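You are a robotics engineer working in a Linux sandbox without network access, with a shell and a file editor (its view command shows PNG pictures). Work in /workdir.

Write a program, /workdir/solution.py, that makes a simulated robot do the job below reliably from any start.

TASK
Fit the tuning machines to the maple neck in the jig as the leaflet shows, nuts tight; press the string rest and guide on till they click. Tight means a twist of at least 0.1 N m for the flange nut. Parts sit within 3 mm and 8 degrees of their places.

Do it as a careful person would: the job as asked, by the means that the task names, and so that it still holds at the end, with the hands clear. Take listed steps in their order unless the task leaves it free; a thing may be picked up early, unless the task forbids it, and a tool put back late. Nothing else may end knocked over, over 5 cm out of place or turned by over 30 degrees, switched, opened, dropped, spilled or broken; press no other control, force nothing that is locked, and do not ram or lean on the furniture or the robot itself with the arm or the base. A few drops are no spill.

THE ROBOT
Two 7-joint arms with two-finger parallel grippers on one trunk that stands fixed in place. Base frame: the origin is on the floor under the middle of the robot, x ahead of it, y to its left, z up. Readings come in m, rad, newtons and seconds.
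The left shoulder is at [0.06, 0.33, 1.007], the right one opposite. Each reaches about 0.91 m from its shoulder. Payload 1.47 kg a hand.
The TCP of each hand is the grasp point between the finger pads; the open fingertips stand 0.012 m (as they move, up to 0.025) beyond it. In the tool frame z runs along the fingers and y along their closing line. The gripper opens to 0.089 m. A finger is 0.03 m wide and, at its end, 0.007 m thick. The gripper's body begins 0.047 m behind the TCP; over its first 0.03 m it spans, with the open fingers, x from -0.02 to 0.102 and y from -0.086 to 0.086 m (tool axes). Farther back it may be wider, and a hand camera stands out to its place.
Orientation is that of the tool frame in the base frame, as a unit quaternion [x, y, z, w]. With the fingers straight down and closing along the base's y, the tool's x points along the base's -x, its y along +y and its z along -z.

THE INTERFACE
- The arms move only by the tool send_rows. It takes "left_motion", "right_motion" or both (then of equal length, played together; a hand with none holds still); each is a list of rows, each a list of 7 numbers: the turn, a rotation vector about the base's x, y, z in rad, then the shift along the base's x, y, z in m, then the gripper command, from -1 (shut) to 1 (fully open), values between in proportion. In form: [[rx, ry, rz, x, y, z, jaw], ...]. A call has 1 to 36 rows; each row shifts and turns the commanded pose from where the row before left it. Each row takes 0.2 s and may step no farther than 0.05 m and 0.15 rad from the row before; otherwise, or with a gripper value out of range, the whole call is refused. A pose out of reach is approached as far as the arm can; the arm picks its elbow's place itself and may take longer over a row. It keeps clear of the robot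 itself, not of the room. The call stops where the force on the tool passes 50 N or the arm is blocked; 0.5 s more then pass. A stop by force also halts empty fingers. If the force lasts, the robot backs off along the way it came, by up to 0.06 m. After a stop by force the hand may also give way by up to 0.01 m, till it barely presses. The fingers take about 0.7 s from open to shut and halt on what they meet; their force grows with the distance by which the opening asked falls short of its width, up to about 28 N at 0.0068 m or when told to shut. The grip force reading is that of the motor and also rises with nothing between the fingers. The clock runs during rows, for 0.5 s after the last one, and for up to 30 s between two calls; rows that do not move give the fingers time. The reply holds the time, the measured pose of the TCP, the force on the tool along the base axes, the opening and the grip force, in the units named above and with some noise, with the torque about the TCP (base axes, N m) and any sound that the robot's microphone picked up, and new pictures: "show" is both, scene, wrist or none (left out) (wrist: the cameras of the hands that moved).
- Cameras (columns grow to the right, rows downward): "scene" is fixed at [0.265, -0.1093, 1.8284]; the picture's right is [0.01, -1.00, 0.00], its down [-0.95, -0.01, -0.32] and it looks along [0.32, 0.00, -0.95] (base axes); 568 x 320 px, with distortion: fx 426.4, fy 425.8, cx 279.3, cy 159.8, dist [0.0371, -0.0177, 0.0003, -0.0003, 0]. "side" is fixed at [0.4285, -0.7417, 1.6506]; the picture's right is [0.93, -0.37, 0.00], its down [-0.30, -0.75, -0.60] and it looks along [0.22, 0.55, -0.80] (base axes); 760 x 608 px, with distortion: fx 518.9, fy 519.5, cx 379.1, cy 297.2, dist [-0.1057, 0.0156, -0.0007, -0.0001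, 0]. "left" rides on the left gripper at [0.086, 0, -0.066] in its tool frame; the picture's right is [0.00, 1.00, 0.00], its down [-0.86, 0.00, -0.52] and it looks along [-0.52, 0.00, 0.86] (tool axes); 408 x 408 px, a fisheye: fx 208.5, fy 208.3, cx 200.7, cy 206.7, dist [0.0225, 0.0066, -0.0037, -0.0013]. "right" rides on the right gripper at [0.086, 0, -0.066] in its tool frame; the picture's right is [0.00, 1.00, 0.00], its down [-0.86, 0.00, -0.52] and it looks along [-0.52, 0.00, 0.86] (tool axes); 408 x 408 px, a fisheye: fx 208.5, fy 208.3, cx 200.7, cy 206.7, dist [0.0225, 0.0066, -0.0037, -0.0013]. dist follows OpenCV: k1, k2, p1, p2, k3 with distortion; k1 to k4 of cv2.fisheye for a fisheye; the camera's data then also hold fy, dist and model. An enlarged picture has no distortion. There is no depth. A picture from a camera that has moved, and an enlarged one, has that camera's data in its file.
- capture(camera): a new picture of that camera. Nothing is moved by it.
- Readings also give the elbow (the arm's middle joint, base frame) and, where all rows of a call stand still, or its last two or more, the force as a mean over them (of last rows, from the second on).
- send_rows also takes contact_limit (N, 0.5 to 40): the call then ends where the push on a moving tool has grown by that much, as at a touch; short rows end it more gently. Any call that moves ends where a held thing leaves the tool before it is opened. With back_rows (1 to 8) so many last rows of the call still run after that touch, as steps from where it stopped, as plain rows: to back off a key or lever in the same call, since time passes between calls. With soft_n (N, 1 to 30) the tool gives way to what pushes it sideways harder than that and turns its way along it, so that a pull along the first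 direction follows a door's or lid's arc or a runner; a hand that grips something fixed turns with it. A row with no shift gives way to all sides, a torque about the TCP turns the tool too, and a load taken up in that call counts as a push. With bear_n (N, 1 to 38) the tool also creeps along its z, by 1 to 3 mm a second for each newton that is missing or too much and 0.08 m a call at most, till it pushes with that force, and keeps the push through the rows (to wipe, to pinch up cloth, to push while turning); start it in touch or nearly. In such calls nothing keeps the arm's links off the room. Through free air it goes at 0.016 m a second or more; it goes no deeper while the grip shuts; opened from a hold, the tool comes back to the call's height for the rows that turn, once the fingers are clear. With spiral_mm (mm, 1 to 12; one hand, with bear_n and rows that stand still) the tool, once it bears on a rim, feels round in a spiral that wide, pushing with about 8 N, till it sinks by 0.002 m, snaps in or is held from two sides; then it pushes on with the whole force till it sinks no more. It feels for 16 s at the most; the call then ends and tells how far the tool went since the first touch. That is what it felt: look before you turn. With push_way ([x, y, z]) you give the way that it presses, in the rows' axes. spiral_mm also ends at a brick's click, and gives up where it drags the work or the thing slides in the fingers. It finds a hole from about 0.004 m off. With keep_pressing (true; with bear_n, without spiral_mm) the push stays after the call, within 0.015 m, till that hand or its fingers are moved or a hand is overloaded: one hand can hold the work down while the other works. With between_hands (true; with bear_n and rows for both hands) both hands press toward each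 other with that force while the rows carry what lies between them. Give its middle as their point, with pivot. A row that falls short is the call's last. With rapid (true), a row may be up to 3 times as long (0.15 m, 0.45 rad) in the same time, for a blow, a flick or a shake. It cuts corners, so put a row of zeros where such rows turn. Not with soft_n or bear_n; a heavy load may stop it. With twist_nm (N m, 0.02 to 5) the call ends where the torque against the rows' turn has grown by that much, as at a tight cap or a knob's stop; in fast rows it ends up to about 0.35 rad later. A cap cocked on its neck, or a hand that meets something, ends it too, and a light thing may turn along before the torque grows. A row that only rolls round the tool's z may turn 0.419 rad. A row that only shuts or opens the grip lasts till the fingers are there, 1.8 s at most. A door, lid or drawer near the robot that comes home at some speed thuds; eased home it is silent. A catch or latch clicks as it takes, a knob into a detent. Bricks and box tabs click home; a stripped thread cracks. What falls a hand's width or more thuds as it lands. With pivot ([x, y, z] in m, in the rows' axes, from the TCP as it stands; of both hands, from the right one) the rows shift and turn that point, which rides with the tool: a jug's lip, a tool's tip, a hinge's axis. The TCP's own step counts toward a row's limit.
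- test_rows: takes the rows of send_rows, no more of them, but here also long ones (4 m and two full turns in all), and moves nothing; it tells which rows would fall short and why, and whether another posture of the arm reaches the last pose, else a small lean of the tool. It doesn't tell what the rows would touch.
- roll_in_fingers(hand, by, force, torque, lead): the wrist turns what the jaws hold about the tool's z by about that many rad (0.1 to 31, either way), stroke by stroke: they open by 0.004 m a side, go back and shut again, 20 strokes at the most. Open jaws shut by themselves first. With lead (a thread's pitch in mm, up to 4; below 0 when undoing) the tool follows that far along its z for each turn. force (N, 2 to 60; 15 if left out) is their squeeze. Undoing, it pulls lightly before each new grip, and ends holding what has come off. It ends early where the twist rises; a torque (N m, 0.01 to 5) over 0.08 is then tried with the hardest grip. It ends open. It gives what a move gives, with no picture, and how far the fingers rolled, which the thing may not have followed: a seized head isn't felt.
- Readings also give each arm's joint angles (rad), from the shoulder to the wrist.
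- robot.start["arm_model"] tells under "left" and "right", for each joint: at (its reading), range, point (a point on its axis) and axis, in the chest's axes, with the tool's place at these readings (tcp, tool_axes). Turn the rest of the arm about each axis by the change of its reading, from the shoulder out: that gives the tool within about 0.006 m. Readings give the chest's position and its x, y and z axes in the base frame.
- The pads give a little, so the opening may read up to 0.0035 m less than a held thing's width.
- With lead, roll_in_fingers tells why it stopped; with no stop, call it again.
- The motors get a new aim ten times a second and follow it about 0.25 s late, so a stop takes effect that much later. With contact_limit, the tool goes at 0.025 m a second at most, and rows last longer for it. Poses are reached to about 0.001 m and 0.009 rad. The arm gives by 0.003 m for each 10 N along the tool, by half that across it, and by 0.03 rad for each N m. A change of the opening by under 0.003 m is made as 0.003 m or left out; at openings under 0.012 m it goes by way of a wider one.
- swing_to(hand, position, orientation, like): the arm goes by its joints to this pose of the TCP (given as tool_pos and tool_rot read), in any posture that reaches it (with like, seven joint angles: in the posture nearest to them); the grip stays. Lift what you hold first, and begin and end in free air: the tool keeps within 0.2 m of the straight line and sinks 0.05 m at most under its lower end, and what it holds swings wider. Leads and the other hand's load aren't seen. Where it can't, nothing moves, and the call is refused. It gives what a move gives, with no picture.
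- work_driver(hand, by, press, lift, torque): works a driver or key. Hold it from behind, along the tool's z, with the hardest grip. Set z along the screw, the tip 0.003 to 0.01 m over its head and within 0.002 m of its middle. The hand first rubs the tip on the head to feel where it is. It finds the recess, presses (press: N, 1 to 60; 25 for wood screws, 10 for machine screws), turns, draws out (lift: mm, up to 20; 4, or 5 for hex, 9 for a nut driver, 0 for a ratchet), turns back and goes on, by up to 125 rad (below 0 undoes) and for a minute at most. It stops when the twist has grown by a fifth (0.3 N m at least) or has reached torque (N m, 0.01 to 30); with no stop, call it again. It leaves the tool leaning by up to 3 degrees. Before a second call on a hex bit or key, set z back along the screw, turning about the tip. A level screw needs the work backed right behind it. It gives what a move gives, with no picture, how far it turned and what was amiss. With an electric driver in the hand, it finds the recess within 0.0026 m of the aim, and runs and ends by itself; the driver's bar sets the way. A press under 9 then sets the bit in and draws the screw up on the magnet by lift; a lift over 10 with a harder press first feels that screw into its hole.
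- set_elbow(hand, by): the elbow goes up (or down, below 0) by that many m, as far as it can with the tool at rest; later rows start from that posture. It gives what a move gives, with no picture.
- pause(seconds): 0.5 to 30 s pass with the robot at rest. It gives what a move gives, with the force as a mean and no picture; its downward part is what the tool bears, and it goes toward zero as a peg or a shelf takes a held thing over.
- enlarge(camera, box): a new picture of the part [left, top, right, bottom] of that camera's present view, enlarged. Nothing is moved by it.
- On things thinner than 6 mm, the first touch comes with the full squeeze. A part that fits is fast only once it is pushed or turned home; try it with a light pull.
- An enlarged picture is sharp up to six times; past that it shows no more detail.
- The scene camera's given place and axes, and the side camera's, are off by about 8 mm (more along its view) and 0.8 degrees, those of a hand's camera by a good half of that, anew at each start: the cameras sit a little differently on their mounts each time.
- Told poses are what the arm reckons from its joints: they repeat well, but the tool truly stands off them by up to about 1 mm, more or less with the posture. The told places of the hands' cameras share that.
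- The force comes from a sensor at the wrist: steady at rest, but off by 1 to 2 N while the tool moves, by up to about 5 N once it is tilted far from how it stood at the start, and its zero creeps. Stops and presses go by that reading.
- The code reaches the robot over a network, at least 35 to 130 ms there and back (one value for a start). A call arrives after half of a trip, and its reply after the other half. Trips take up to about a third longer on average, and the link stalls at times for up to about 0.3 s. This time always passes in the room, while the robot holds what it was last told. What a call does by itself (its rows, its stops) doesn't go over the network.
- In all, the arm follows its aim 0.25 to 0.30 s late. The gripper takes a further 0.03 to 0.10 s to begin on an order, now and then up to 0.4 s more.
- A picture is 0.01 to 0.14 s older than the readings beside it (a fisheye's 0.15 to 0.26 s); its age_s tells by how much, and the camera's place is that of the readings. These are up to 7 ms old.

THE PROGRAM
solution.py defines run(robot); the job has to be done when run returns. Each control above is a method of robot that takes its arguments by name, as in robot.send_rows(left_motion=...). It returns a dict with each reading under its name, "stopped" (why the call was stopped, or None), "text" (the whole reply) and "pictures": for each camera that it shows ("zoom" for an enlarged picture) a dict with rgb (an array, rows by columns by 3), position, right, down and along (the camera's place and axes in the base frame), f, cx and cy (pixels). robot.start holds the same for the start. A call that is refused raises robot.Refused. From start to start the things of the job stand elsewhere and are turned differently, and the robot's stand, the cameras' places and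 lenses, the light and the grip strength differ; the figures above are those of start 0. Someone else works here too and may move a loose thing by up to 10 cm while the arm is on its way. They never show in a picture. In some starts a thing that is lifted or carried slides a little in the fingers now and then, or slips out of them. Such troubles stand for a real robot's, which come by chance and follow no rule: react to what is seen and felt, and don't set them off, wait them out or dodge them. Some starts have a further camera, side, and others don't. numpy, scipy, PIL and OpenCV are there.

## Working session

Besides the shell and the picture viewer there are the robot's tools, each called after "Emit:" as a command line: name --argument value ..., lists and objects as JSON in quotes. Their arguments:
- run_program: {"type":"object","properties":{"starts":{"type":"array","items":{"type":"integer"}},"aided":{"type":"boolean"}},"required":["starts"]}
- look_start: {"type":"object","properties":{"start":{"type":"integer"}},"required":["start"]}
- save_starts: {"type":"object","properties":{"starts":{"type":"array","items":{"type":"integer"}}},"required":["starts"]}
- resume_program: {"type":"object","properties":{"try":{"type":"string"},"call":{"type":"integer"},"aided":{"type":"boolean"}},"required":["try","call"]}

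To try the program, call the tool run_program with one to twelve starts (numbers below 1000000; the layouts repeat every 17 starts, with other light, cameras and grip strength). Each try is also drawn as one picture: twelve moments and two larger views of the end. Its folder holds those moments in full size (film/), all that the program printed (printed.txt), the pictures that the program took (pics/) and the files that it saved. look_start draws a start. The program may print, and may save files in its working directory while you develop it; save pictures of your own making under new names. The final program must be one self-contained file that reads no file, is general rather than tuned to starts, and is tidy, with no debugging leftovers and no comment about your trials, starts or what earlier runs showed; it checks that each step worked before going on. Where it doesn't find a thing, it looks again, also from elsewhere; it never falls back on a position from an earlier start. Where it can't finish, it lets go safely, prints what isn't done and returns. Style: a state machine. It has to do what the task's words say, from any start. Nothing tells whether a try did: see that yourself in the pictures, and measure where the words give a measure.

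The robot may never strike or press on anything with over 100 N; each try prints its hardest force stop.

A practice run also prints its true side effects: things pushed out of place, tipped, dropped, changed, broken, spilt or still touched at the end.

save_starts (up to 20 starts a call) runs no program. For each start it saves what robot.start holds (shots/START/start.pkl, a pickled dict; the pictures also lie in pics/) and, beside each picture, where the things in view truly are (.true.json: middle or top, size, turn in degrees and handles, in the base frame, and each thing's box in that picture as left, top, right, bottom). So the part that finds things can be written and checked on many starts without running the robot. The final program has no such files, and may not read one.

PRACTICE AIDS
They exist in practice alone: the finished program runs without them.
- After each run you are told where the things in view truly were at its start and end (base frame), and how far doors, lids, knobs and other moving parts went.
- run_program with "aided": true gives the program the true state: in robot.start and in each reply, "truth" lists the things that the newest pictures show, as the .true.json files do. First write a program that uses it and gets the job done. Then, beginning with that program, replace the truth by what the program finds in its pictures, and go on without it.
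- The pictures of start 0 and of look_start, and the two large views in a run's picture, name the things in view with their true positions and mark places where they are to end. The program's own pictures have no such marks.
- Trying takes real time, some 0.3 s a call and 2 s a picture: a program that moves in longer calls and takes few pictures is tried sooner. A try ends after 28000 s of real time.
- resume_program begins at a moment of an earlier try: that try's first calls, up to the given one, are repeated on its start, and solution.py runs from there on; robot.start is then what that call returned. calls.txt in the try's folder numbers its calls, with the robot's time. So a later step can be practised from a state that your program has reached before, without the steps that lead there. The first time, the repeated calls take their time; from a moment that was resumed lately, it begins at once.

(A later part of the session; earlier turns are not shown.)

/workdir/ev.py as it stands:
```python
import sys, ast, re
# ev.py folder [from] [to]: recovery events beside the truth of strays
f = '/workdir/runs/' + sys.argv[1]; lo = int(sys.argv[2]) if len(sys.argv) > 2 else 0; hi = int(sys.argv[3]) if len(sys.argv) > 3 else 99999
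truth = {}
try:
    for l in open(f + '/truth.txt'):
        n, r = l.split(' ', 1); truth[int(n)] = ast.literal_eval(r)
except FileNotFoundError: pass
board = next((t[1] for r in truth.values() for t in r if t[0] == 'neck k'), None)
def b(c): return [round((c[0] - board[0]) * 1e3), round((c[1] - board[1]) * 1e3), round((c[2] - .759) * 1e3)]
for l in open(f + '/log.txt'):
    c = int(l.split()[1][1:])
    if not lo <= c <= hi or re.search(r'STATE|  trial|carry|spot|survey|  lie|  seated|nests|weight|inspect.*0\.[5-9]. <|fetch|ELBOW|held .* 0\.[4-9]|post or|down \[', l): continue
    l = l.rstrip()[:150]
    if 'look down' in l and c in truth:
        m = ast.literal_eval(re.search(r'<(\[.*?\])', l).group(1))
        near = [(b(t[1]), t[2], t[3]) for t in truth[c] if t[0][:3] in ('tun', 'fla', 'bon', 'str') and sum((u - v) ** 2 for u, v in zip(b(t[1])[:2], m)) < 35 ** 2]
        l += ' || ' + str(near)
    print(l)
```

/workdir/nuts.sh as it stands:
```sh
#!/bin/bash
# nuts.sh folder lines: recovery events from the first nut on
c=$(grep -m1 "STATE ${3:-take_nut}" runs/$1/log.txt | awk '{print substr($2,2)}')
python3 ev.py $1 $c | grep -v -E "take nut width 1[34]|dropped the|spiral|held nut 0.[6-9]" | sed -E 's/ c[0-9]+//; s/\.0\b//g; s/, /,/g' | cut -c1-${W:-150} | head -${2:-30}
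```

```bash
cd /workdir; f() { W=175 ./nuts.sh 043_start$1 600 ${2:-take_nut} | grep -v -E "look down .* 0\.[0-5][0-9] .*\|\| \[\]|hunt|heard|press|peck|fretboard|slot|stood|regrip|strain|nut on post"; }; echo == 145; f 145 | head -24; echo == 151; f 151 | head -22; echo == 152; f 152 | head -24
```

```text
== 145
 588 v86 inspect nut  1.45 1.44 <[-115.6,284.7,0] yaw 27.9 tilt 0>
 607 v86 DROPPED nut slow <[35.9,154.5,97.1] yaw -179.9 tilt 172>
 638 v96 look down nut 1.35 <[33,157.7,40.6] yaw 30.9 tilt 0.8> gap -0.53 || [([16,140,37],90,0),([33,157,45],30,0)]
 653 v96 take nut width 16.00 winding -61.02 lean 0.00 miss [0.2,-0.2,0.3]
 655 v96 rescue hold <[0.1,0.3,27.2] yaw 64.2 tilt 179.2> pitch 0 tilt 0.85
 666 v96 put down nut <[60,225,0.1] yaw 53.4 tilt 0.8> [-0.1,-0.2,-0.3]
 681 v101 inspect nut  1.45 1.36 <[59.9,224.8,0] yaw 52.6 tilt 0>
 731 v107 inspect nut  1.41 1.47 <[-28.6,289.2,0] yaw 2.3 tilt 0>
 773 v113 inspect nut  1.35 1.46 <[-65.1,411.9,0] yaw 18.8 tilt 0>
 794 v113 DROPPED nut slow <[32.6,183.4,82.4] yaw 150.1 tilt 180>
 819 v121 look down nut 1.53 <[30.3,200.7,7.8] yaw 13.7 tilt 174.5> gap -1.01 || [([31,200,4],132,180),([17,206,6],-62,0)]
 838 v121 blocked [0.6,-0.2,9.7] [0.9,0.5,0.1]
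 838 v121 TROUBLE something is in the way of the left hand
 852 v126 inspect nut  1.34 1.46 <[-52.6,338,0] yaw 4.1 tilt 0>
 899 v132 inspect nut  1.27 1.39 <[-98.6,364,0] yaw 98.2 tilt 0>
 946 v138 inspect nut  0.92 1.13 <[-139.1,387.5,-2.9] yaw 32.1 tilt 43>
 960 v138 take nut width 16.60 winding 4.50 lean 0.00 miss [0,-0.1,0.1]
 968 v138 put down nut <[-100,385,0] yaw 30.1 tilt 0> [0.5,-0.7,-0.1]
 982 v143 inspect nut  1.29 1.41 <[-93,384.8,0] yaw 44.7 tilt 0>
1040 v151 look down nut 1.37 <[30.3,200.8,7.8] yaw -170.3 tilt 176.1> gap -0.81 || [([31,200,4],132,180),([17,206,6],-62,0)]
1060 v151 blocked [0,0.3,9.6] [1.1,0.1,0.4]
1060 v151 TROUBLE something is in the way of the left hand
1127 v167 look down nut 0.49 <[-1.5,99.7,23.5] yaw -78.4 tilt 171.6> gap -0.64 || [([17,99,37],90,0),([32,99,51],-120,0)]
1147 v170 look down nut 0.75 <[11.5,44.1,62.4] yaw 53.1 tilt 83.5> gap 13.97 || [([17,59,37],90,0),([32,59,51],-59,0)]
== 151
 744 v96 inspect nut  1.46 1.34 <[-42.5,279.8,0] yaw 51 tilt 0>
 759 v96 DROPPED nut  <[39.2,168.8,127.1] yaw -179.9 tilt 172>
 789 v106 look down nut 1.05 <[31.7,183.8,15.3] yaw 145.8 tilt 0.2> gap -25.71 || [([32,184,19],86,0)]
 811 v109 look down nut 1.11 <[31.7,184.1,15.4] yaw 25.9 tilt 0.6> gap -25.66 || [([32,184,19],86,0)]
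 811 v109 TROUBLE the nut cannot be got at
 832 v114 inspect nut  1.37 1.43 <[-47.3,368.8,0] yaw 18.8 tilt 0>
 848 v114 DROPPED nut  <[22.5,205.3,108.5] yaw 174.8 tilt 172>
 858 v119 inspect nut  1.37 1.38 <[-44.4,332.7,0] yaw -0.9 tilt 0>
 902 v125 inspect nut  1.29 1.34 <[-113.2,305.7,0] yaw -5 tilt 0>
 945 v131 inspect nut  1.29 1.40 <[-98.2,363.7,0] yaw 38.3 tilt 0>
 991 v137 inspect nut  1.24 1.25 <[17.6,209.4,0] yaw 24.4 tilt 0>
1037 v143 inspect nut  1.22 1.27 <[-121.8,469.5,-9] yaw 13.5 tilt 0>
1063 v143 put down nut <[-100,425,0] yaw -44.9 tilt 0> [-0.1,0.1,-0.1]
1077 v148 inspect nut  1.37 1.38 <[-100.3,425.5,0] yaw 1.9 tilt 0>
1142 v156 look down nut 1.05 <[31.7,183.8,15.4] yaw 146.2 tilt 0.3> gap -25.68 || [([32,184,19],86,0)]
1161 v159 look down nut 1.03 <[31.9,183.7,15.4] yaw 145.8 tilt 0.7> gap -25.66 || [([32,184,19],86,0)]
1161 v159 TROUBLE the nut cannot be got at
1234 v175 look down nut 0.46 <[29.9,144.6,46.4] yaw 124.3 tilt 169.7> gap -4.01 || [([16,140,37],90,0)]
1250 v178 look down nut 0.49 <[112.1,140.2,24.6] yaw 174 tilt 173.7> gap 0.70 || [([94,140,37],-90,0),([79,140,51],-60,0)]
1266 v181 look down nut 1.05 <[31.9,184.1,17.7] yaw 94.3 tilt 165.9> gap -31.81 || [([32,184,19],86,0)]
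1285 v184 look down nut 1.07 <[31.5,184,15.5] yaw 26 tilt 1.3> gap -25.70 || [([32,184,19],86,0)]
1285 v184 TROUBLE the nut cannot be got at
== 152
1208 v152 inspect nut  1.45 1.46 <[-44.4,299.8,0] yaw 32.8 tilt 0>
1228 v152 DROPPED nut slow <[3.6,207.4,77.2] yaw 170.2 tilt 180>
1241 v157 inspect nut  1.37 1.42 <[-47.5,423.5,0] yaw 40.8 tilt 0>
1294 v163 inspect nut  1.41 1.42 <[-94.6,352.7,0] yaw 84.2 tilt 0>
1346 v169 inspect nut  1.33 1.41 <[-52.5,383.8,0] yaw 47 tilt 0>
1367 v169 DROPPED nut slow <[69.6,151.2,95.3] yaw 165.2 tilt 180>
1398 v179 look down nut 1.49 <[1.7,211.3,-0.2] yaw -39 tilt 0.9> gap -0.36 || [([2,212,4],20,0),([-14,208,6],154,0)]
1410 v180 inspect nut  1.49 1.39 <[1.4,211.5,0] yaw -39.7 tilt 0>
1423 v180 blocked [-0.1,-0.5,9.2] [0.9,0.5,0.7]
1423 v180 TROUBLE something is in the way of the left hand
1452 v190 look down nut 1.38 <[67.8,154.2,41.6] yaw 73.9 tilt 0.2> gap 0.57 || [([95,140,37],-90,0),([68,155,45],-106,0)]
1475 v190 take nut width 15.90 winding -23.10 lean 0.00 miss [-0,0.6,0.3]
1477 v190 rescue hold <[-0,-0.1,27.2] yaw 62.5 tilt 179.8> pitch 0 tilt 0.24
1488 v190 put down nut <[60,225,0] yaw 58.2 tilt 0.2> [0,-0.5,0.5]
1504 v195 inspect nut  1.41 1.43 <[59.6,225.5,0] yaw -2.2 tilt 0>
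1549 v201 inspect nut  1.30 1.39 <[-98.7,317.6,0] yaw -5.2 tilt 0>
1600 v207 inspect nut  1.21 1.34 <[-88.8,455.6,0] yaw 42.7 tilt 0>
1659 v213 inspect nut  0.60 1.42 <[1.5,211.6,0] yaw 80.3 tilt 0>
1669 v216 look down nut 1.41 <[1.7,211.3,0.6] yaw -158.9 tilt 1.5> gap 0.32 || [([2,212,4],20,0),([-14,208,6],154,0)]
1693 v216 blocked [0.3,-0.1,8.8] [1,0.1,0.9]
1693 v216 TROUBLE something is in the way of the left hand
1742 v229 look down nut 0.40 <[38.9,66.8,48.3] yaw 64.9 tilt 158.6> gap -2.79 || [([17,60,37],90,0),([31,100,51],30,0),([32,60,51],-30,0)]
1790 v237 look down nut 1.54 <[1.6,211.2,0] yaw 141.1 tilt 0.9> gap -0.13 || [([2,212,4],20,0),([-14,208,6],154,0)]
1802 v238 inspect nut  1.54 1.38 <[1.5,211.4,0] yaw -159.8 tilt 0>
```

```bash
cd /workdir; grep -E " drag" runs/043_start*/log.txt | cut -c10-200; echo; for s in 147 149 143; do grep -B3 -A2 "passed its limit" runs/043_start$s/log.txt | grep -v "  trial" | cut -c1-170; echo; done; for s in 152 137; do grep -m1 -B4 -A6 "TROUBLE the left arm was stopped" runs/043_start$s/log.txt | grep -v "  trial" | cut -c1-200; echo; done
```

```text
start136/log.txt:1762 c939 v189 drag <[60.6, 45.3, 44.4] yaw 24.0 tilt 87.1> [-26.0, -15.0, 0.0] touch [0.1, -0.1, 2.0]
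start136/log.txt:1764 c940 v189 dragged [-24.3, -14.1, -9.0] [0.9, 1.6, 1.4]
start136/log.txt:1825 c980 v206 drag <[62.9, 42.3, 46.3] yaw 76.6 tilt 79.0> [-29.0, -7.8, 0.0] touch [0.9, 0.1, -1.8]
start136/log.txt:1828 c981 v206 dragged [-28.4, -7.7, -12.3] [0.9, 0.0, -0.2]
start136/log.txt:1858 c1001 v214 drag <[56.0, 38.9, 55.3] yaw -95.3 tilt 154.1> [-7.8, 29.0, 0.0] touch [0.1, -0.3, -4.2]
start136/log.txt:1860 c1002 v214 dragged [-7.0, 28.0, -15.5] [1.7, -2.0, 2.5]
start137/log.txt:1855 c863 v211 drag <[43.7, 42.5, 46.9] yaw 165.7 tilt 87.1> [26.0, -15.0, 0.0] touch [-0.0, 0.4, 0.4]
start137/log.txt:1858 c864 v211 dragged [25.7, -14.8, -5.7] [-1.1, -1.0, 0.7]
start137/log.txt:1898 c888 v221 drag <[45.5, 41.1, 46.4] yaw -178.1 tilt 85.3> [-26.0, -15.0, 0.0] touch [0.7, -0.0, 0.8]
start137/log.txt:1901 c889 v221 dragged [-26.3, -14.4, -2.7] [-1.0, -0.1, 0.4]
start138/log.txt:1649 c797 v203 drag <[55.9, 68.1, 42.9] yaw 6.3 tilt 0.6> [-7.8, 29.0, 0.0] touch [0.7, -0.3, -0.7]
start138/log.txt:1652 c798 v203 dragged [-7.2, 28.2, -0.9] [0.7, -0.3, 5.8]
start142/log.txt:1348 c682 v174 drag <[-27.7, 86.9, 0.0] yaw -113.1 tilt 0.0> [-30.0, -0.0, 0.0] touch [0.3, -0.1, 0.7]
start142/log.txt:1350 c683 v174 dragged [-30.0, 0.1, -4.3] [0.1, -0.6, 0.3]
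start142/log.txt:1429 c723 v191 drag <[-28.7, 87.2, 0.0] yaw 66.7 tilt 0.0> [-30.0, -0.0, 0.0] touch [0.3, -0.1, 0.7]
start142/log.txt:1432 c724 v191 dragged [-30.0, -0.8, -2.8] [0.3, -0.2, 0.2]
start142/log.txt:1496 c757 v205 drag <[-29.5, 87.4, 0.0] yaw 67.3 tilt 0.0> [-29.0, -7.8, 0.0] touch [0.2, 0.3, 0.8]
start142/log.txt:1498 c758 v205 dragged [-29.6, -7.8, -1.7] [0.3, -0.2, 0.4]
start142/log.txt:1547 c782 v215 drag <[-35.6, 89.8, 0.6] yaw 72.5 tilt 47.4> [-29.0, 7.7, 0.0] touch [-0.3, 0.3, -4.2]
start142/log.txt:1549 c783 v215 dragged [-29.3, 8.4, -9.6] [0.3, -0.4, 0.2]
start145/log.txt:1200 c587 v176 drag <[30.5, 200.9, 7.5] yaw 133.6 tilt 174.8> [-0.1, 30.0, 0.0] touch [-0.4, -0.3, 1.2]
start145/log.txt:1202 c588 v176 dragged [0.1, 29.2, -7.2] [0.8, -1.0, 2.3]
start145/log.txt:1403 c678 v213 drag <[32.3, 212.7, 8.4] yaw 109.9 tilt 101.7> [15.0, 26.0, 0.0] touch [0.7, 0.1, 0.2]
start145/log.txt:1405 c679 v213 dragged [15.1, 26.8, -5.7] [1.9, -1.0, -0.6]
start147/log.txt:1498 c750 v196 drag <[-44.7, -76.7, 0.0] yaw 20.7 tilt 0.0> [0.1, 30.0, 0.0] touch [0.5, -0.4, 1.1]
start147/log.txt:1501 c751 v196 dragged [-0.2, 23.6, -0.8] [4.7, -13.6, -2.9]
start147/log.txt:1568 c784 v210 drag <[-44.2, -76.2, 0.0] yaw 21.4 tilt 0.0> [-14.9, 26.0, 0.0] touch [0.1, -0.7, 1.3]
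start147/log.txt:1570 c785 v210 dragged [-15.0, 23.5, -0.9] [0.2, -4.1, 0.1]
start147/log.txt:1631 c818 v224 drag <[-45.0, -74.7, 0.0] yaw 21.4 tilt 0.0> [-25.9, 15.1, 0.0] touch [0.8, -0.1, 1.3]
start147/log.txt:1634 c819 v224 dragged [-25.6, 14.6, -0.6] [-0.3, -0.2, 0.5]
start147/log.txt:2109 c1065 v329 drag <[-45.3, -74.0, 0.0] yaw 21.4 tilt 0.0> [-30.0, 0.1, 0.0] touch [0.1, -0.4, 1.2]
start147/log.txt:2111 c1066 v329 dragged [-27.9, -0.0, 0.9] [3.2, 1.3, 5.2]
start148/log.txt: 925 c437 v123 drag <[65.2, 199.8, 10.3] yaw 61.1 tilt 104.9> [0.0, 30.0, 0.0] touch [0.3, -0.7, 0.6]
start148/log.txt: 928 c438 v123 dragged [0.8, 29.4, -4.8] [-0.2, -0.5, 0.3]
start149/log.txt:2143 c1076 v304 drag <[55.3, 48.4, 42.6] yaw -73.7 tilt 2.4> [-25.9, -15.1, 0.0] touch [-0.1, 0.1, -0.0]
start149/log.txt:2146 c1077 v304 dragged [-26.0, -15.2, -0.0] [-0.1, 1.1, 4.5]
start151/log.txt:1755 c813 v283 drag <[31.9, 183.8, 20.3] yaw 148.4 tilt 171.0> [29.0, 7.8, 0.0] touch [0.2, -0.2, 2.6]
start151/log.txt:1758 c814 v283 dragged [28.5, 9.5, -0.6] [0.1, 2.3, 1.6]

 889 c437 v126 weight 0.40
 889 c437 v126 rescue hold <[9.9, 16.5, -7.4] yaw 59.1 tilt 77.6> pitch 14 tilt 88.41
 889 c437 v126 carry 7 11.48 [25.0, 19.0, 18.0, 17.0]
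 899 c440 v126 stopped stopped in row 14 (left hand): the force on the tool passed its limit at 50 N (the readings are from after the stop); the commanded pose is now the
 899 c440 v126 put down nut <[-40.0, 225.0, 8.9] yaw 154.5 tilt 88.4> [0.1, -0.5, 1.4]
 903 c442 v126 STATE take_nut

1471 c719 v180 weight 0.20
1471 c719 v180 rescue hold <[10.4, -6.8, 25.8] yaw -31.1 tilt 177.8> pitch 2 tilt 0.41
1471 c719 v180 carry 11 28.07 [25.0, 25.0, 26.0, 26.0, 49.0, 35.0]
1487 c722 v180 stopped stopped in row 22 (left hand): the force on the tool passed its limit at 50 N (the readings are from after the stop); the commanded pose is now the
1487 c722 v180 put down string guide <[40.0, 225.0, 0.2] yaw 169.9 tilt 1.6> [0.5, 0.2, 0.4]
1490 c724 v180 STATE take_guide

1260 c621 v159 ELBOW [0.227, 0.4111, 1.2399]
1260 c621 v159 carry 8 94.28 [100.0, 87.0, 72.0, 73.0]
1261 c622 v159 ELBOW [0.227, 0.4111, 1.2399]
1271 c624 v159 stopped stopped in row 30 (left hand): the force on the tool passed its limit at 50 N (the readings are from after the stop); the commanded pose is now the
1271 c624 v159 put down nut <[20.0, 225.0, 8.4] yaw -150.4 tilt 177.8> [-0.4, 0.2, 0.5]
1275 c626 v159 STATE take_nut

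 251 c124 v40 take tuner width 8.80 winding -7.40 lean 0.00 miss [-0.1, -0.2, 0.2]
 252 c125 v40 weight 0.50
 252 c125 v40 STATE seat_tuner
 252 c125 v40 carry 16 23.10 [16.0, 17.0, 8.0, 17.0, 16.0, 16.0, 23.0, 14.0]
 263 c127 v40 TROUBLE the left arm was stopped on its way
 263 c127 v40 STATE recover
 266 c129 v40 carry 4 20.62 [55.0, 47.0]
 275 c132 v40 put down tuner <[100.0, 245.0, 0.0] yaw -104.8 tilt 0.0> [0.8, 0.3, 16.6]
 278 c134 v40 STATE check_nests
 280 c136 v41 nests 0.92 <[-0.1, -0.2, 0.0] yaw -0.1 tilt 0.0>
 280 c136 v41   seated 0 0.67 <[0.2, -0.3, 0.0] yaw -0.6 tilt 0.0>

1942 c914 v231 take string guide width 10.80 winding -32.69 lean 0.00 miss [0.1, 0.6, -0.1]
1943 c915 v231 weight -0.10
1943 c915 v231 rescue hold <[4.7, -3.6, -18.5] yaw -40.4 tilt 2.9> pitch 68 tilt 114.80
1943 c915 v231 carry 22 46.38 [27.0, 21.0, 13.0, 20.0, 26.0, 49.0, 25.0, 16.0, 16.0, 17.0, 19.0]
1957 c917 v231 TROUBLE the left arm was stopped on its way
1957 c917 v231 STATE recover
1959 c918 v231 carry 14 123.92 [75.0, 72.0, 71.0, 69.0, 68.0, 69.0, 69.0]
1971 c920 v231 put down string guide <[0.0, 225.0, 11.6] yaw 109.7 tilt 177.1> [-0.5, 0.3, -0.7]
1974 c922 v231 STATE take_guide
1979 c929 v235 survey [0, 0, 0, 0, 1]
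1983 c931 v236 inspect string guide  1.21 0.09 <[-0.6, 225.9, 0.0] yaw 0.0 tilt 0.0>
```

```bash
cd /workdir; f() { W=175 ./nuts.sh 043_start$1 600 ${2:-take_nut} | grep -v -E "look down .* 0\.[0-5][0-9] .*\|\| \[\]|hunt|heard|press|peck|fretboard|slot|regrip|strain|nut on post"; }; echo == 147; f 147 take_rest | head -40; grep -B3 "in the way" runs/043_start147/log.txt runs/043_start149/log.txt | grep -v trial | cut -c14-170
```

```text
== 147
1353 v176 inspect string rest  1.78 1.57 <[-111.6,236,0] yaw 93.1 tilt 0>
1363 v177 inspect string rest flat 1.57 1.42 <[-112.2,235.2,0] yaw 92.4 tilt 0>
1363 v177 TROUBLE the string rest cannot be got at
1382 v182 inspect string rest  1.79 1.58 <[-111.6,235.9,0] yaw 93.1 tilt 0>
1392 v185 look down string rest 1.94 <[-111.2,235.9,1.3] yaw 93.1 tilt 1.8> gap 0.89 || [([-112,236,3],0,90)]
1407 v185 take string rest width 42.00 winding 28.31 lean 0.00 miss [0.3,0.1,0.6]
1434 v185 hand over 5.90 [-0.4,0,0.7]
1448 v185 DROPPED string rest  <[40.5,-4.3,126.6] yaw 179.9 tilt 180>
1484 v195 look down string rest 1.85 <[-44.1,-77.1,0.9] yaw 21.4 tilt 4.1> gap 0.40 || [([-44,-77,3],172,90)]
1490 v196 inspect string rest flat 1.85 1.32 <[-44.7,-76.7,0] yaw 20.7 tilt 0>
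1498 v196 drag <[-44.7,-76.7,0] yaw 20.7 tilt 0> [0.1,30,0] touch [0.5,-0.4,1.1]
1501 v196 dragged [-0.2,23.6,-0.8] [4.7,-13.6,-2.9]
1536 v206 look down string rest 1.87 <[-44.1,-76.3,0.3] yaw 21.5 tilt 3.1> gap -0.16 || [([-44,-76,3],-84,90)]
1545 v207 inspect string rest flat 1.87 1.28 <[-44.7,-76.1,0] yaw 20.8 tilt 0>
1556 v210 look down string rest 1.88 <[-44.2,-76.2,0.6] yaw 21.4 tilt 4.4> gap 0.08 || [([-44,-76,3],-84,90)]
1568 v210 drag <[-44.2,-76.2,0] yaw 21.4 tilt 0> [-14.9,26,0] touch [0.1,-0.7,1.3]
1570 v210 dragged [-15,23.5,-0.9] [0.2,-4.1,0.1]
1603 v220 look down string rest 1.80 <[-44.7,-75,1] yaw 21.3 tilt 2.1> gap 0.73 || [([-45,-75,3],172,90)]
1610 v221 inspect string rest flat 1.80 1.33 <[-45.6,-74.5,0] yaw 21 tilt 0>
1619 v224 look down string rest 1.82 <[-45,-74.7,0.7] yaw 21.4 tilt 4.8> gap -0.03 || [([-45,-75,3],172,90)]
1631 v224 drag <[-45,-74.7,0] yaw 21.4 tilt 0> [-25.9,15.1,0] touch [0.8,-0.1,1.3]
1634 v224 dragged [-25.6,14.6,-0.6] [-0.3,-0.2,0.5]
1667 v234 look down string rest 0.74 <[55.2,3.1,50] yaw 0 tilt 32> gap -5.11 || []
1694 v240 look down string rest 0.53 <[42.8,52.1,65.3] yaw -53.2 tilt 54.2> gap 8.24 || [([16,60,37],90,0),([31,60,51],-60,0)]
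1720 v246 look down string rest 0.76 <[85.7,138.5,57.5] yaw -29.5 tilt 63.9> gap -2.41 || [([94,140,37],-91,0),([79,140,51],-59,0)]
1733 v249 look down string rest 0.81 <[85.4,146.9,65.4] yaw 59.2 tilt 56.9> gap 6.31 || [([94,140,37],-91,0),([79,140,51],-59,0)]
1746 v252 look down string rest 0.75 <[84.1,105.2,59.3] yaw 34.1 tilt 62.6> gap -0.24 || [([94,101,37],-90,0),([79,101,51],121,0)]
1761 v255 look down string rest 0.46 <[100.2,75.5,28.3] yaw -84.7 tilt 29.3> gap -1.56 || [([94,60,37],-93,0),([94,101,37],-90,0),([79,101,51],121,0),([79,60,45],163,0)]
1776 v258 look down string rest 1.01 <[3.7,143.5,30.5] yaw 0.7 tilt 59.5> gap -2.97 || [([16,140,37],90,0),([31,140,51],90,0)]
1792 v261 look down string rest 0.50 <[6.3,138.4,33.5] yaw 20.8 tilt 65.8> gap -1.13 || [([16,140,37],90,0),([31,140,51],90,0)]
1810 v261 take string rest width 0.00 winding -124.52 lean 0.00 miss [0.1,0,-0.2]
1810 v261 TROUBLE the string rest is not between the fingers
1830 v268 look down string rest 0.63 <[6.4,143.7,34.4] yaw -13.6 tilt 64.9> gap -0.09 || [([16,140,37],90,0),([31,140,51],90,0)]
1845 v271 look down string rest 0.68 <[-4.6,129,17.8] yaw -79.8 tilt 38.1> gap -5.25 || [([16,140,37],90,0)]
1845 v271 TROUBLE the string rest is not where it seemed to be
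1880 v281 look down string rest 0.89 <[84.7,106.7,64.7] yaw 61.4 tilt 59.6> gap 5.10 || [([94,140,37],-91,0),([94,101,37],-90,0),([79,101,51],121,0),([79,140,51],-59,0)]
1894 v284 look down string rest 0.58 <[76.6,133.9,63.3] yaw -150.6 tilt 70.2> gap 2.02 || [([94,140,37],-91,0),([79,101,51],121,0),([79,140,51],-59,0)]
1909 v287 look down string rest 0.65 <[54.9,3.2,49] yaw -0.8 tilt 32.8> gap -6.49 || []
1936 v293 look down string rest 1.09 <[7.8,54.6,38.4] yaw -3.3 tilt 59.6> gap 4.77 || [([16,60,37],90,0),([31,60,51],-60,0)]
1949 v296 look down string rest 1.16 <[7.3,61.7,39.7] yaw 9.9 tilt 61.1> gap 5.80 || [([16,60,37],90,0),([31,60,51],-60,0)]
t147/log.txt- 240 c121 v40 inspect tuner  1.78 1.36 <[31.6, 402.8, 0.0] yaw 1.6 tilt 0.0>
t147/log.txt- 240 c121 v40 fetch tuner effort 0.74 least 0.35
t147/log.txt- 248 c124 v40 blocked [0.1, 0.0, -0.1] [0.0, 0.0, 0.4]
t147/log.txt: 248 c124 v40 TROUBLE something is in the way of the left hand

t147/log.txt- 913 c451 v131 inspect nut  1.12 1.31 <[145.2, 426.6, -9.0] yaw -11.0 tilt 0.0>
t147/log.txt- 913 c451 v131 fetch nut effort inf least 1.33
t147/log.txt- 927 c454 v131 blocked [0.8, -1.5, 2.7] [0.0, -0.4, 0.2]
t147/log.txt: 927 c454 v131 TROUBLE something is in the way of the left hand

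t149/log.txt- 414 c202 v64 inspect tuner  1.66 1.07 <[117.1, 416.9, 0.0] yaw 119.2 tilt 0.0>
t149/log.txt- 414 c202 v64 fetch tuner effort 3.59 least 0.50
t149/log.txt- 422 c205 v64 blocked [-0.2, -0.1, 0.3] [-1.9, -0.5, 2.1]
t149/log.txt: 422 c205 v64 TROUBLE something is in the way of the left hand
```

```bash
cd /workdir; ls; wc -l src/*; cat mk.sh; cat /tmp/x.py
```

```text
ba.py
ba2.py
c5.py
cal5.npy
dims.py
dims2.py
drop.py
e1.py
e10.py
e11.py
e12.py
e13.py
e14.py
e15.py
e16.py
e17.py
e18.py
e19.py
e2.py
e3.py
e4.py
e5.py
e6.py
e7.py
e8.py
e9.py
ev.py
g1.py
g2.py
g3.py
ld.py
lib.py
lib0.py
mk.sh
mont.py
nuts.sh
pics
res.sh
runs
shots
solution.py
src
src_v1
src_v2
src_v3
src_v4
src_v5
start0
t1.py
t10.py
t11.py
t12.py
t13.py
t14.py
t15.py
t16.py
t17.py
t18.py
t19.py
t2.py
t20.py
t21.py
t22.py
t23.py
t24.py
t25.py
t26.py
t27.py
t28.py
t29.py
t3.py
t4.py
t5.py
t6.py
t7.py
t8.py
t9.py
tab.py
tr.py
vis0.py
    95 src/00_head.py
   108 src/10_shapes.py
   216 src/20_vision.py
    49 src/25_find.py
   343 src/27_parts.py
   224 src/30_arm.py
   460 src/40_bench.py
    89 src/45_spanner.py
   574 src/50_job.py
   102 src/dbg.py
  2260 total
#!/bin/bash
# mk.sh exp.py : development build
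cat src/[0-8]*.py src/dbg.py "$@" > solution.py; python3 -c "import ast;ast.parse(open('solution.py').read())"; date
END_AT, LIMIT, HIGH, TIGHTEN = None, 2100, 0.3, 1
DROP['nut'], MOST['nut'] = 0.5, 2
DROP['string guide'], MOST['string guide'] = 0.9, 1
DROP['string rest'], MOST['string rest'] = 0.6, 1
```

```bash
cd /workdir; cat src/00_head.py src/30_arm.py
```

```text
"""Fits six tuning machines, their nuts, the string guide and the string rest to a guitar neck."""
import contextlib
import copy
import functools
import itertools

import cv2
import numpy as np
from scipy.optimize import least_squares
from scipy.spatial import ConvexHull, KDTree
from scipy.spatial.transform import Rotation

MM = 1e-3
UP = np.array([0.0, 0.0, 1.0])


class Trouble(Exception):
    """A step cannot be finished."""


# ---------------------------------------------------------------- geometry

def vec(x=0.0, y=0.0, z=0.0):
    """A vector given in millimetres."""
    return np.array([x, y, z], float) * MM


def turn(axis, degrees):
    return Rotation.from_euler(axis, degrees, degrees=True).as_matrix()


def rotvec(matrix):
    return Rotation.from_matrix(matrix).as_rotvec()


def angle_between(a, b):
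    """The turn from one set of axes to another, in degrees."""
    return np.degrees(norm(rotvec(b @ a.T)))


def wrap(degrees, period=360.0):
    return (degrees + period / 2) % period - period / 2


def heading(v):
    return np.degrees(np.arctan2(v[1], v[0]))


def norm(v):
    return np.linalg.norm(v, axis=-1)


class Pose:
    """A rigid placement; a @ b chains two, a(points) maps points."""

    def __init__(self, p=(0.0, 0.0, 0.0), R=np.eye(3)):
        self.p, self.R = np.array(p, float), np.array(R, float)

    def __call__(self, points):
        return np.asarray(points) @ self.R.T + self.p

    def __matmul__(self, other):
        return Pose(self(other.p), self.R @ other.R)

    def inverse(self):
        return Pose(-self.p @ self.R, self.R.T)

    def shifted(self, by):
        return Pose(self.p + by, self.R)

    def raised(self, by):
        return self.shifted(by * UP)

    def twisted(self, twist):
        """Shifted by twist[:3] and turned about its own origin by twist[3:], in outer axes."""
        return Pose(self.p + twist[:3], Rotation.from_rotvec(twist[3:]).as_matrix() @ self.R)

    @property
    def yaw(self):
        return heading(self.R[:, 1]) - 90.0

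    @property
    def tilt(self):
        return np.degrees(np.arccos(np.clip(self.R[2, 2], -1.0, 1.0)))


def upright(p, yaw=0.0):
    return Pose(p, turn('z', yaw))


def pointing(yaw, pitch=0.0):
    """Tool axes with the fingers down; a pitch above 0 leans the tool so that its camera rises."""
    return turn('z', yaw) @ turn('y', 180.0 + pitch)


# ---------------------------------------------------------------- arms

FULL_OPENING = 0.089
DOWNWARD = [0.0, 0.0, -1.0]


def fingertips(point, yaw):
    """The tool's pose with the shut fingers' tips on a point."""
    return Pose(point + finger_reach(0.0) * UP, pointing(yaw))


def righted(tool):
    """The same pose, but with the fingers straight down if they lean far."""
    return tool if tool.tilt > 145.0 else Pose(tool.p, pointing(tool.yaw))


class Arm:
    """One arm with its gripper and its camera; held is a kind of part and the tool's pose in that part's frame."""

    def __init__(self, robot, side):
        self.robot, self.side, self.reading = robot, side, robot.start
        self.shoulder = np.array(robot.start['chest position']) + robot.start['arm_model'][side]['point'][0]
        self.outward = np.sign(self.shoulder[1])
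        self.lens = Lens(robot.start['pictures'][side])
        self.mount = CAMERA_MOUNT
        self.held, self.lost_at, self.clicked = None, None, False
        self.aim = self.pose
        self.jaw = float(np.clip(2 * self.opening / FULL_OPENING - 1, -1, 1))

    # ---- readings

    def read(self, name):
        return np.array(self.reading[f'{self.side}_{name}'], float)

    @property
    def pose(self):
        return Pose(self.read('tool_pos'), Rotation.from_quat(self.read('tool_rot')).as_matrix())

    @property
    def opening(self):
        return float(self.read('width'))

    @property
    def load(self):
        return -self.read('force')[2]

    def call(self, control, **arguments):
        """Uses one of the robot's controls, minding clicks and slips; returns why it was stopped, if it was."""
        self.reading = getattr(self.robot, control)(**arguments)
        self.clicked |= 'snap' in str(self.reading.get('heard'))
        stopped = self.reading['stopped'] or ''
        if self.held and ('left the tool' in stopped or self.opening < 0.4 * self.held[0].width):
            name, self.held, self.aim = self.held[0].name, None, self.pose
            self.lost_at = self.pose(finger_reach(0.0) * UP)
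            raise Trouble(f'the {name} has slipped out of the fingers')
        return stopped

    # ---- reach

    def wrist(self, pose):
        """The way from the shoulder to the wrist with the tool at that pose."""
        return pose.p - 0.247 * pose.R[:, 2] - self.shoulder

    def slack(self, pose):
        """How much farther out the arm could still reach than to that pose."""
        wrist = self.wrist(pose)
        along = wrist @ pose.R[:, 2]
        return 0.647 - np.hypot(along, np.sqrt(max(wrist @ wrist - along ** 2, 0.0)) - 0.076)

    def facing(self, point):
        """The tool's yaw over that point with the last joint in the middle of its range."""
        return heading(point - self.shoulder) + 180.0

    def winding(self, pose):
        """How far the last joint stands from the middle of its range at that pose, in degrees."""
        return wrap(pose.yaw - self.facing(pose.p))

    def reaches(self, pose):
        """Whether the arm gets there with some slack, and without swinging its elbow out near the shoulder."""
        least = np.interp(norm(self.wrist(pose)[:2]), (0.22, 0.27, 0.36), (60.0, -20.0, -155.0))
        return self.slack(pose) > 6 * MM and least < self.outward * self.winding(pose) < 155.0

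    def clearance(self, pose, opening, points):
        """How near the hand at that pose comes to the points, up to 1 cm."""
        local = pose.inverse()(points[norm(points - pose.p) < (0.15 if pose.tilt > 145.0 else 0.3)])
        return min((local @ planes[:, :3].T + planes[:, 3]).max(1).min(initial=0.01)
                   for planes in whole_hand(opening).planes)

    # ---- moves

    def send(self, poses, hold=0, **options):
        """Plays the poses as rows; tells whether a stop ended them early."""
        poses = list(poses)
        poses += [poses[-1] if poses else self.aim] * hold
        for first in range(0, len(poses), 36):
            path = [self.aim] + poses[first:first + 36]
            rows = [[*rotvec(b.R @ a.R.T).tolist(), *(b.p - a.p).tolist(), self.jaw] for a, b in zip(path, path[1:])]
            stopped = self.call('send_rows', **{f'{self.side}_motion': rows}, **options)
            if "row's line" in stopped:
                way = (path[-1].p - path[0].p) / max(norm(path[-1].p - path[0].p), 1e-9)
                self.aim = path[0].shifted(way * (way @ (self.pose.p - path[0].p)))
            else:
                self.aim = self.pose if stopped else path[-1]
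            if stopped:
                return True
        return False

    def trim(self):
        """At rest in free air: draws the reckoned aim toward where the tool really stands."""
        miss = np.r_[self.pose.p - self.aim.p, rotvec(self.pose.R @ self.aim.R.T)]
        self.aim = self.aim.twisted(miss * (1.0 if norm(miss[:3]) > 1.5 * MM or norm(miss[3:]) > 0.025 else 0.4))

    def path(self, start, goal, step=0.04):
        """Poses along a straight line; the tool turns the way round that the last joint allows."""
        spin = wrap(goal.yaw - start.yaw)
        if abs(spin) > 25.0:
            now = self.winding(start)
            if angle_between(start.R, self.aim.R) < 1.0:
                joint = self.outward * np.degrees(self.read('joint angles')[6])
                now = joint + wrap(now - joint)
            spin += 360.0 * round((self.winding(goal) - now - spin) / 360.0)
        lean = rotvec(start.R.T @ turn('z', -spin) @ goal.R)
        count = np.ceil(max(norm(goal.p - start.p) / step, (abs(np.radians(spin)) + norm(lean)) / 0.145) - 1e-6)
        return [Pose(start.p + t * (goal.p - start.p),
                     turn('z', t * spin) @ start.R @ Rotation.from_rotvec(t * lean).as_matrix())
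                for t in np.arange(1, count + 1) / max(count, 1)]

    def follow(self, poses, guarded=()):
        """Plays the poses through free air, then the guarded ones, which end at a touch, and comes to rest."""
        if self.send(poses, hold=0 if guarded else 4) or guarded and self.send(guarded, hold=4, contact_limit=6.0):
            raise Trouble(f'the {self.side} arm was stopped on its way')
        self.trim()

    def go(self, *goals, step=0.04):
        """Moves in straight lines by way of the goals."""
        poses = []
        for goal in goals:
            poses += self.path(poses[-1] if poses else self.aim, goal, step)
        self.follow(poses)

    def travel(self, goal, height):
        """Goes to the goal by way of that height."""
        first, last = (pose.raised(max(0.0, height - pose.p[2])) for pose in (self.aim, goal))
        self.go(first, righted(first), righted(last), last, goal)

    def swing(self, goal):
        """Goes by the joints to a goal in free air, which also brings the arm back to its usual posture."""
        posture = np.radians([-self.outward * heading(goal.p - self.shoulder), -15, 0, 125, 0, 70, 0])
        try:
            self.call('swing_to', hand=self.side, position=goal.p.tolist(),
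                      orientation=Rotation.from_matrix(goal.R).as_quat().tolist(), like=posture.tolist())
            self.aim = goal
            self.follow([])
        except self.robot.Refused:
            self.go(goal)

    def settle(self, goal, within=0.4 * MM):
        """Brings the tool to rest within that distance, sideways, of the goal."""
        self.go(goal)
        for _ in range(3):
            miss = self.pose.p - goal.p
            if norm(miss[:2]) < within and abs(miss[2]) < 2 * within:
                return
            self.go(goal.raised(2 * MM), goal)

    def rise(self, by):
        """Draws the tool straight up, from where it really stands."""
        self.aim = Pose(self.pose.p, self.aim.R)
        self.go(self.aim.raised(min(by, 8 * MM)), self.aim.raised(by), step=0.015)

    # ---- touching

    def touch(self, goal, force=3.0, slow=8 * MM, hold=0):
        """Moves toward the goal, over the last stretch slowly; tells whether something was met on the way."""
        way = self.aim.p - goal.p
        poses = self.path(self.aim, goal.shifted(way * slow / norm(way)), 5 * MM) if norm(way) > slow else []
        return self.send(poses + self.path(poses[-1] if poses else self.aim, goal, 1.5 * MM), hold, contact_limit=force)

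    def feel_in(self, goal, within):
        """Lowers what is held to the goal, feeling round for the hole if it lands on a rim; tells whether it is in."""
        self.touch(goal.raised(-2 * MM), slow=12 * MM)
        log('down', (self.pose.p - goal.p) * 1e3, self.read('force'))
        if self.pose.p[2] - goal.p[2] > within:
            self.send([], hold=3, bear_n=7, spiral_mm=2.5, push_way=DOWNWARD)
            log('spiral', (self.pose.p - goal.p) * 1e3, self.read('force'), (self.reading['stopped'] or '')[28:70])
        return self.pose.p[2] - goal.p[2] < within

    def press(self, forces):
        """Bears down with each of the forces in turn till something clicks; tells whether it has."""
        for force in forces:
            if not self.clicked:
                self.send([], hold=6, bear_n=force, soft_n=2, push_way=DOWNWARD)
                log('press', force, self.pose.p * 1e3, self.read('force'))
        return self.clicked

    def grip(self, opening):
        """Drives the jaws to that opening, or onto what lies between them, and returns the opening reached."""
        self.jaw = float(np.clip(2 * opening / FULL_OPENING - 1, -1, 1))
        self.send([], hold=2)
        return self.opening

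    def release(self):
        opening, self.held = self.held[0].opening, None
        self.grip(opening)

    # ---- looking

    def look(self, point=None, radius=0.0):
        """A whole picture, or one enlarged to that radius about a point."""
        if point is None:
            data = self.robot.capture(camera=self.side)['pictures'][self.side]
        else:
            camera = self.pose @ self.mount
            half = int(np.clip(self.lens.f[0] * radius / norm(point - camera.p), 34, 130))
            x, y = np.clip(self.lens.project(camera.inverse()(point)), half, self.lens.size - half).astype(int).tolist()
            data = self.robot.enlarge(camera=self.side, box=[x - half, y - half, x + half, y + half])['pictures']['zoom']
        return View(data, self.read('tool_pos'), self.mount, self.opening)

    def viewpoint(self, point, distance, angle, winding=0.0):
        """The tool's pose from which the camera sees a point that many degrees off the tool's axis."""
        R, a = pointing(self.facing(point) + winding), np.radians(angle)
        return Pose(point - R @ (self.mount.p + distance * np.array([-np.sin(a), 0.0, np.cos(a)])), R)
```

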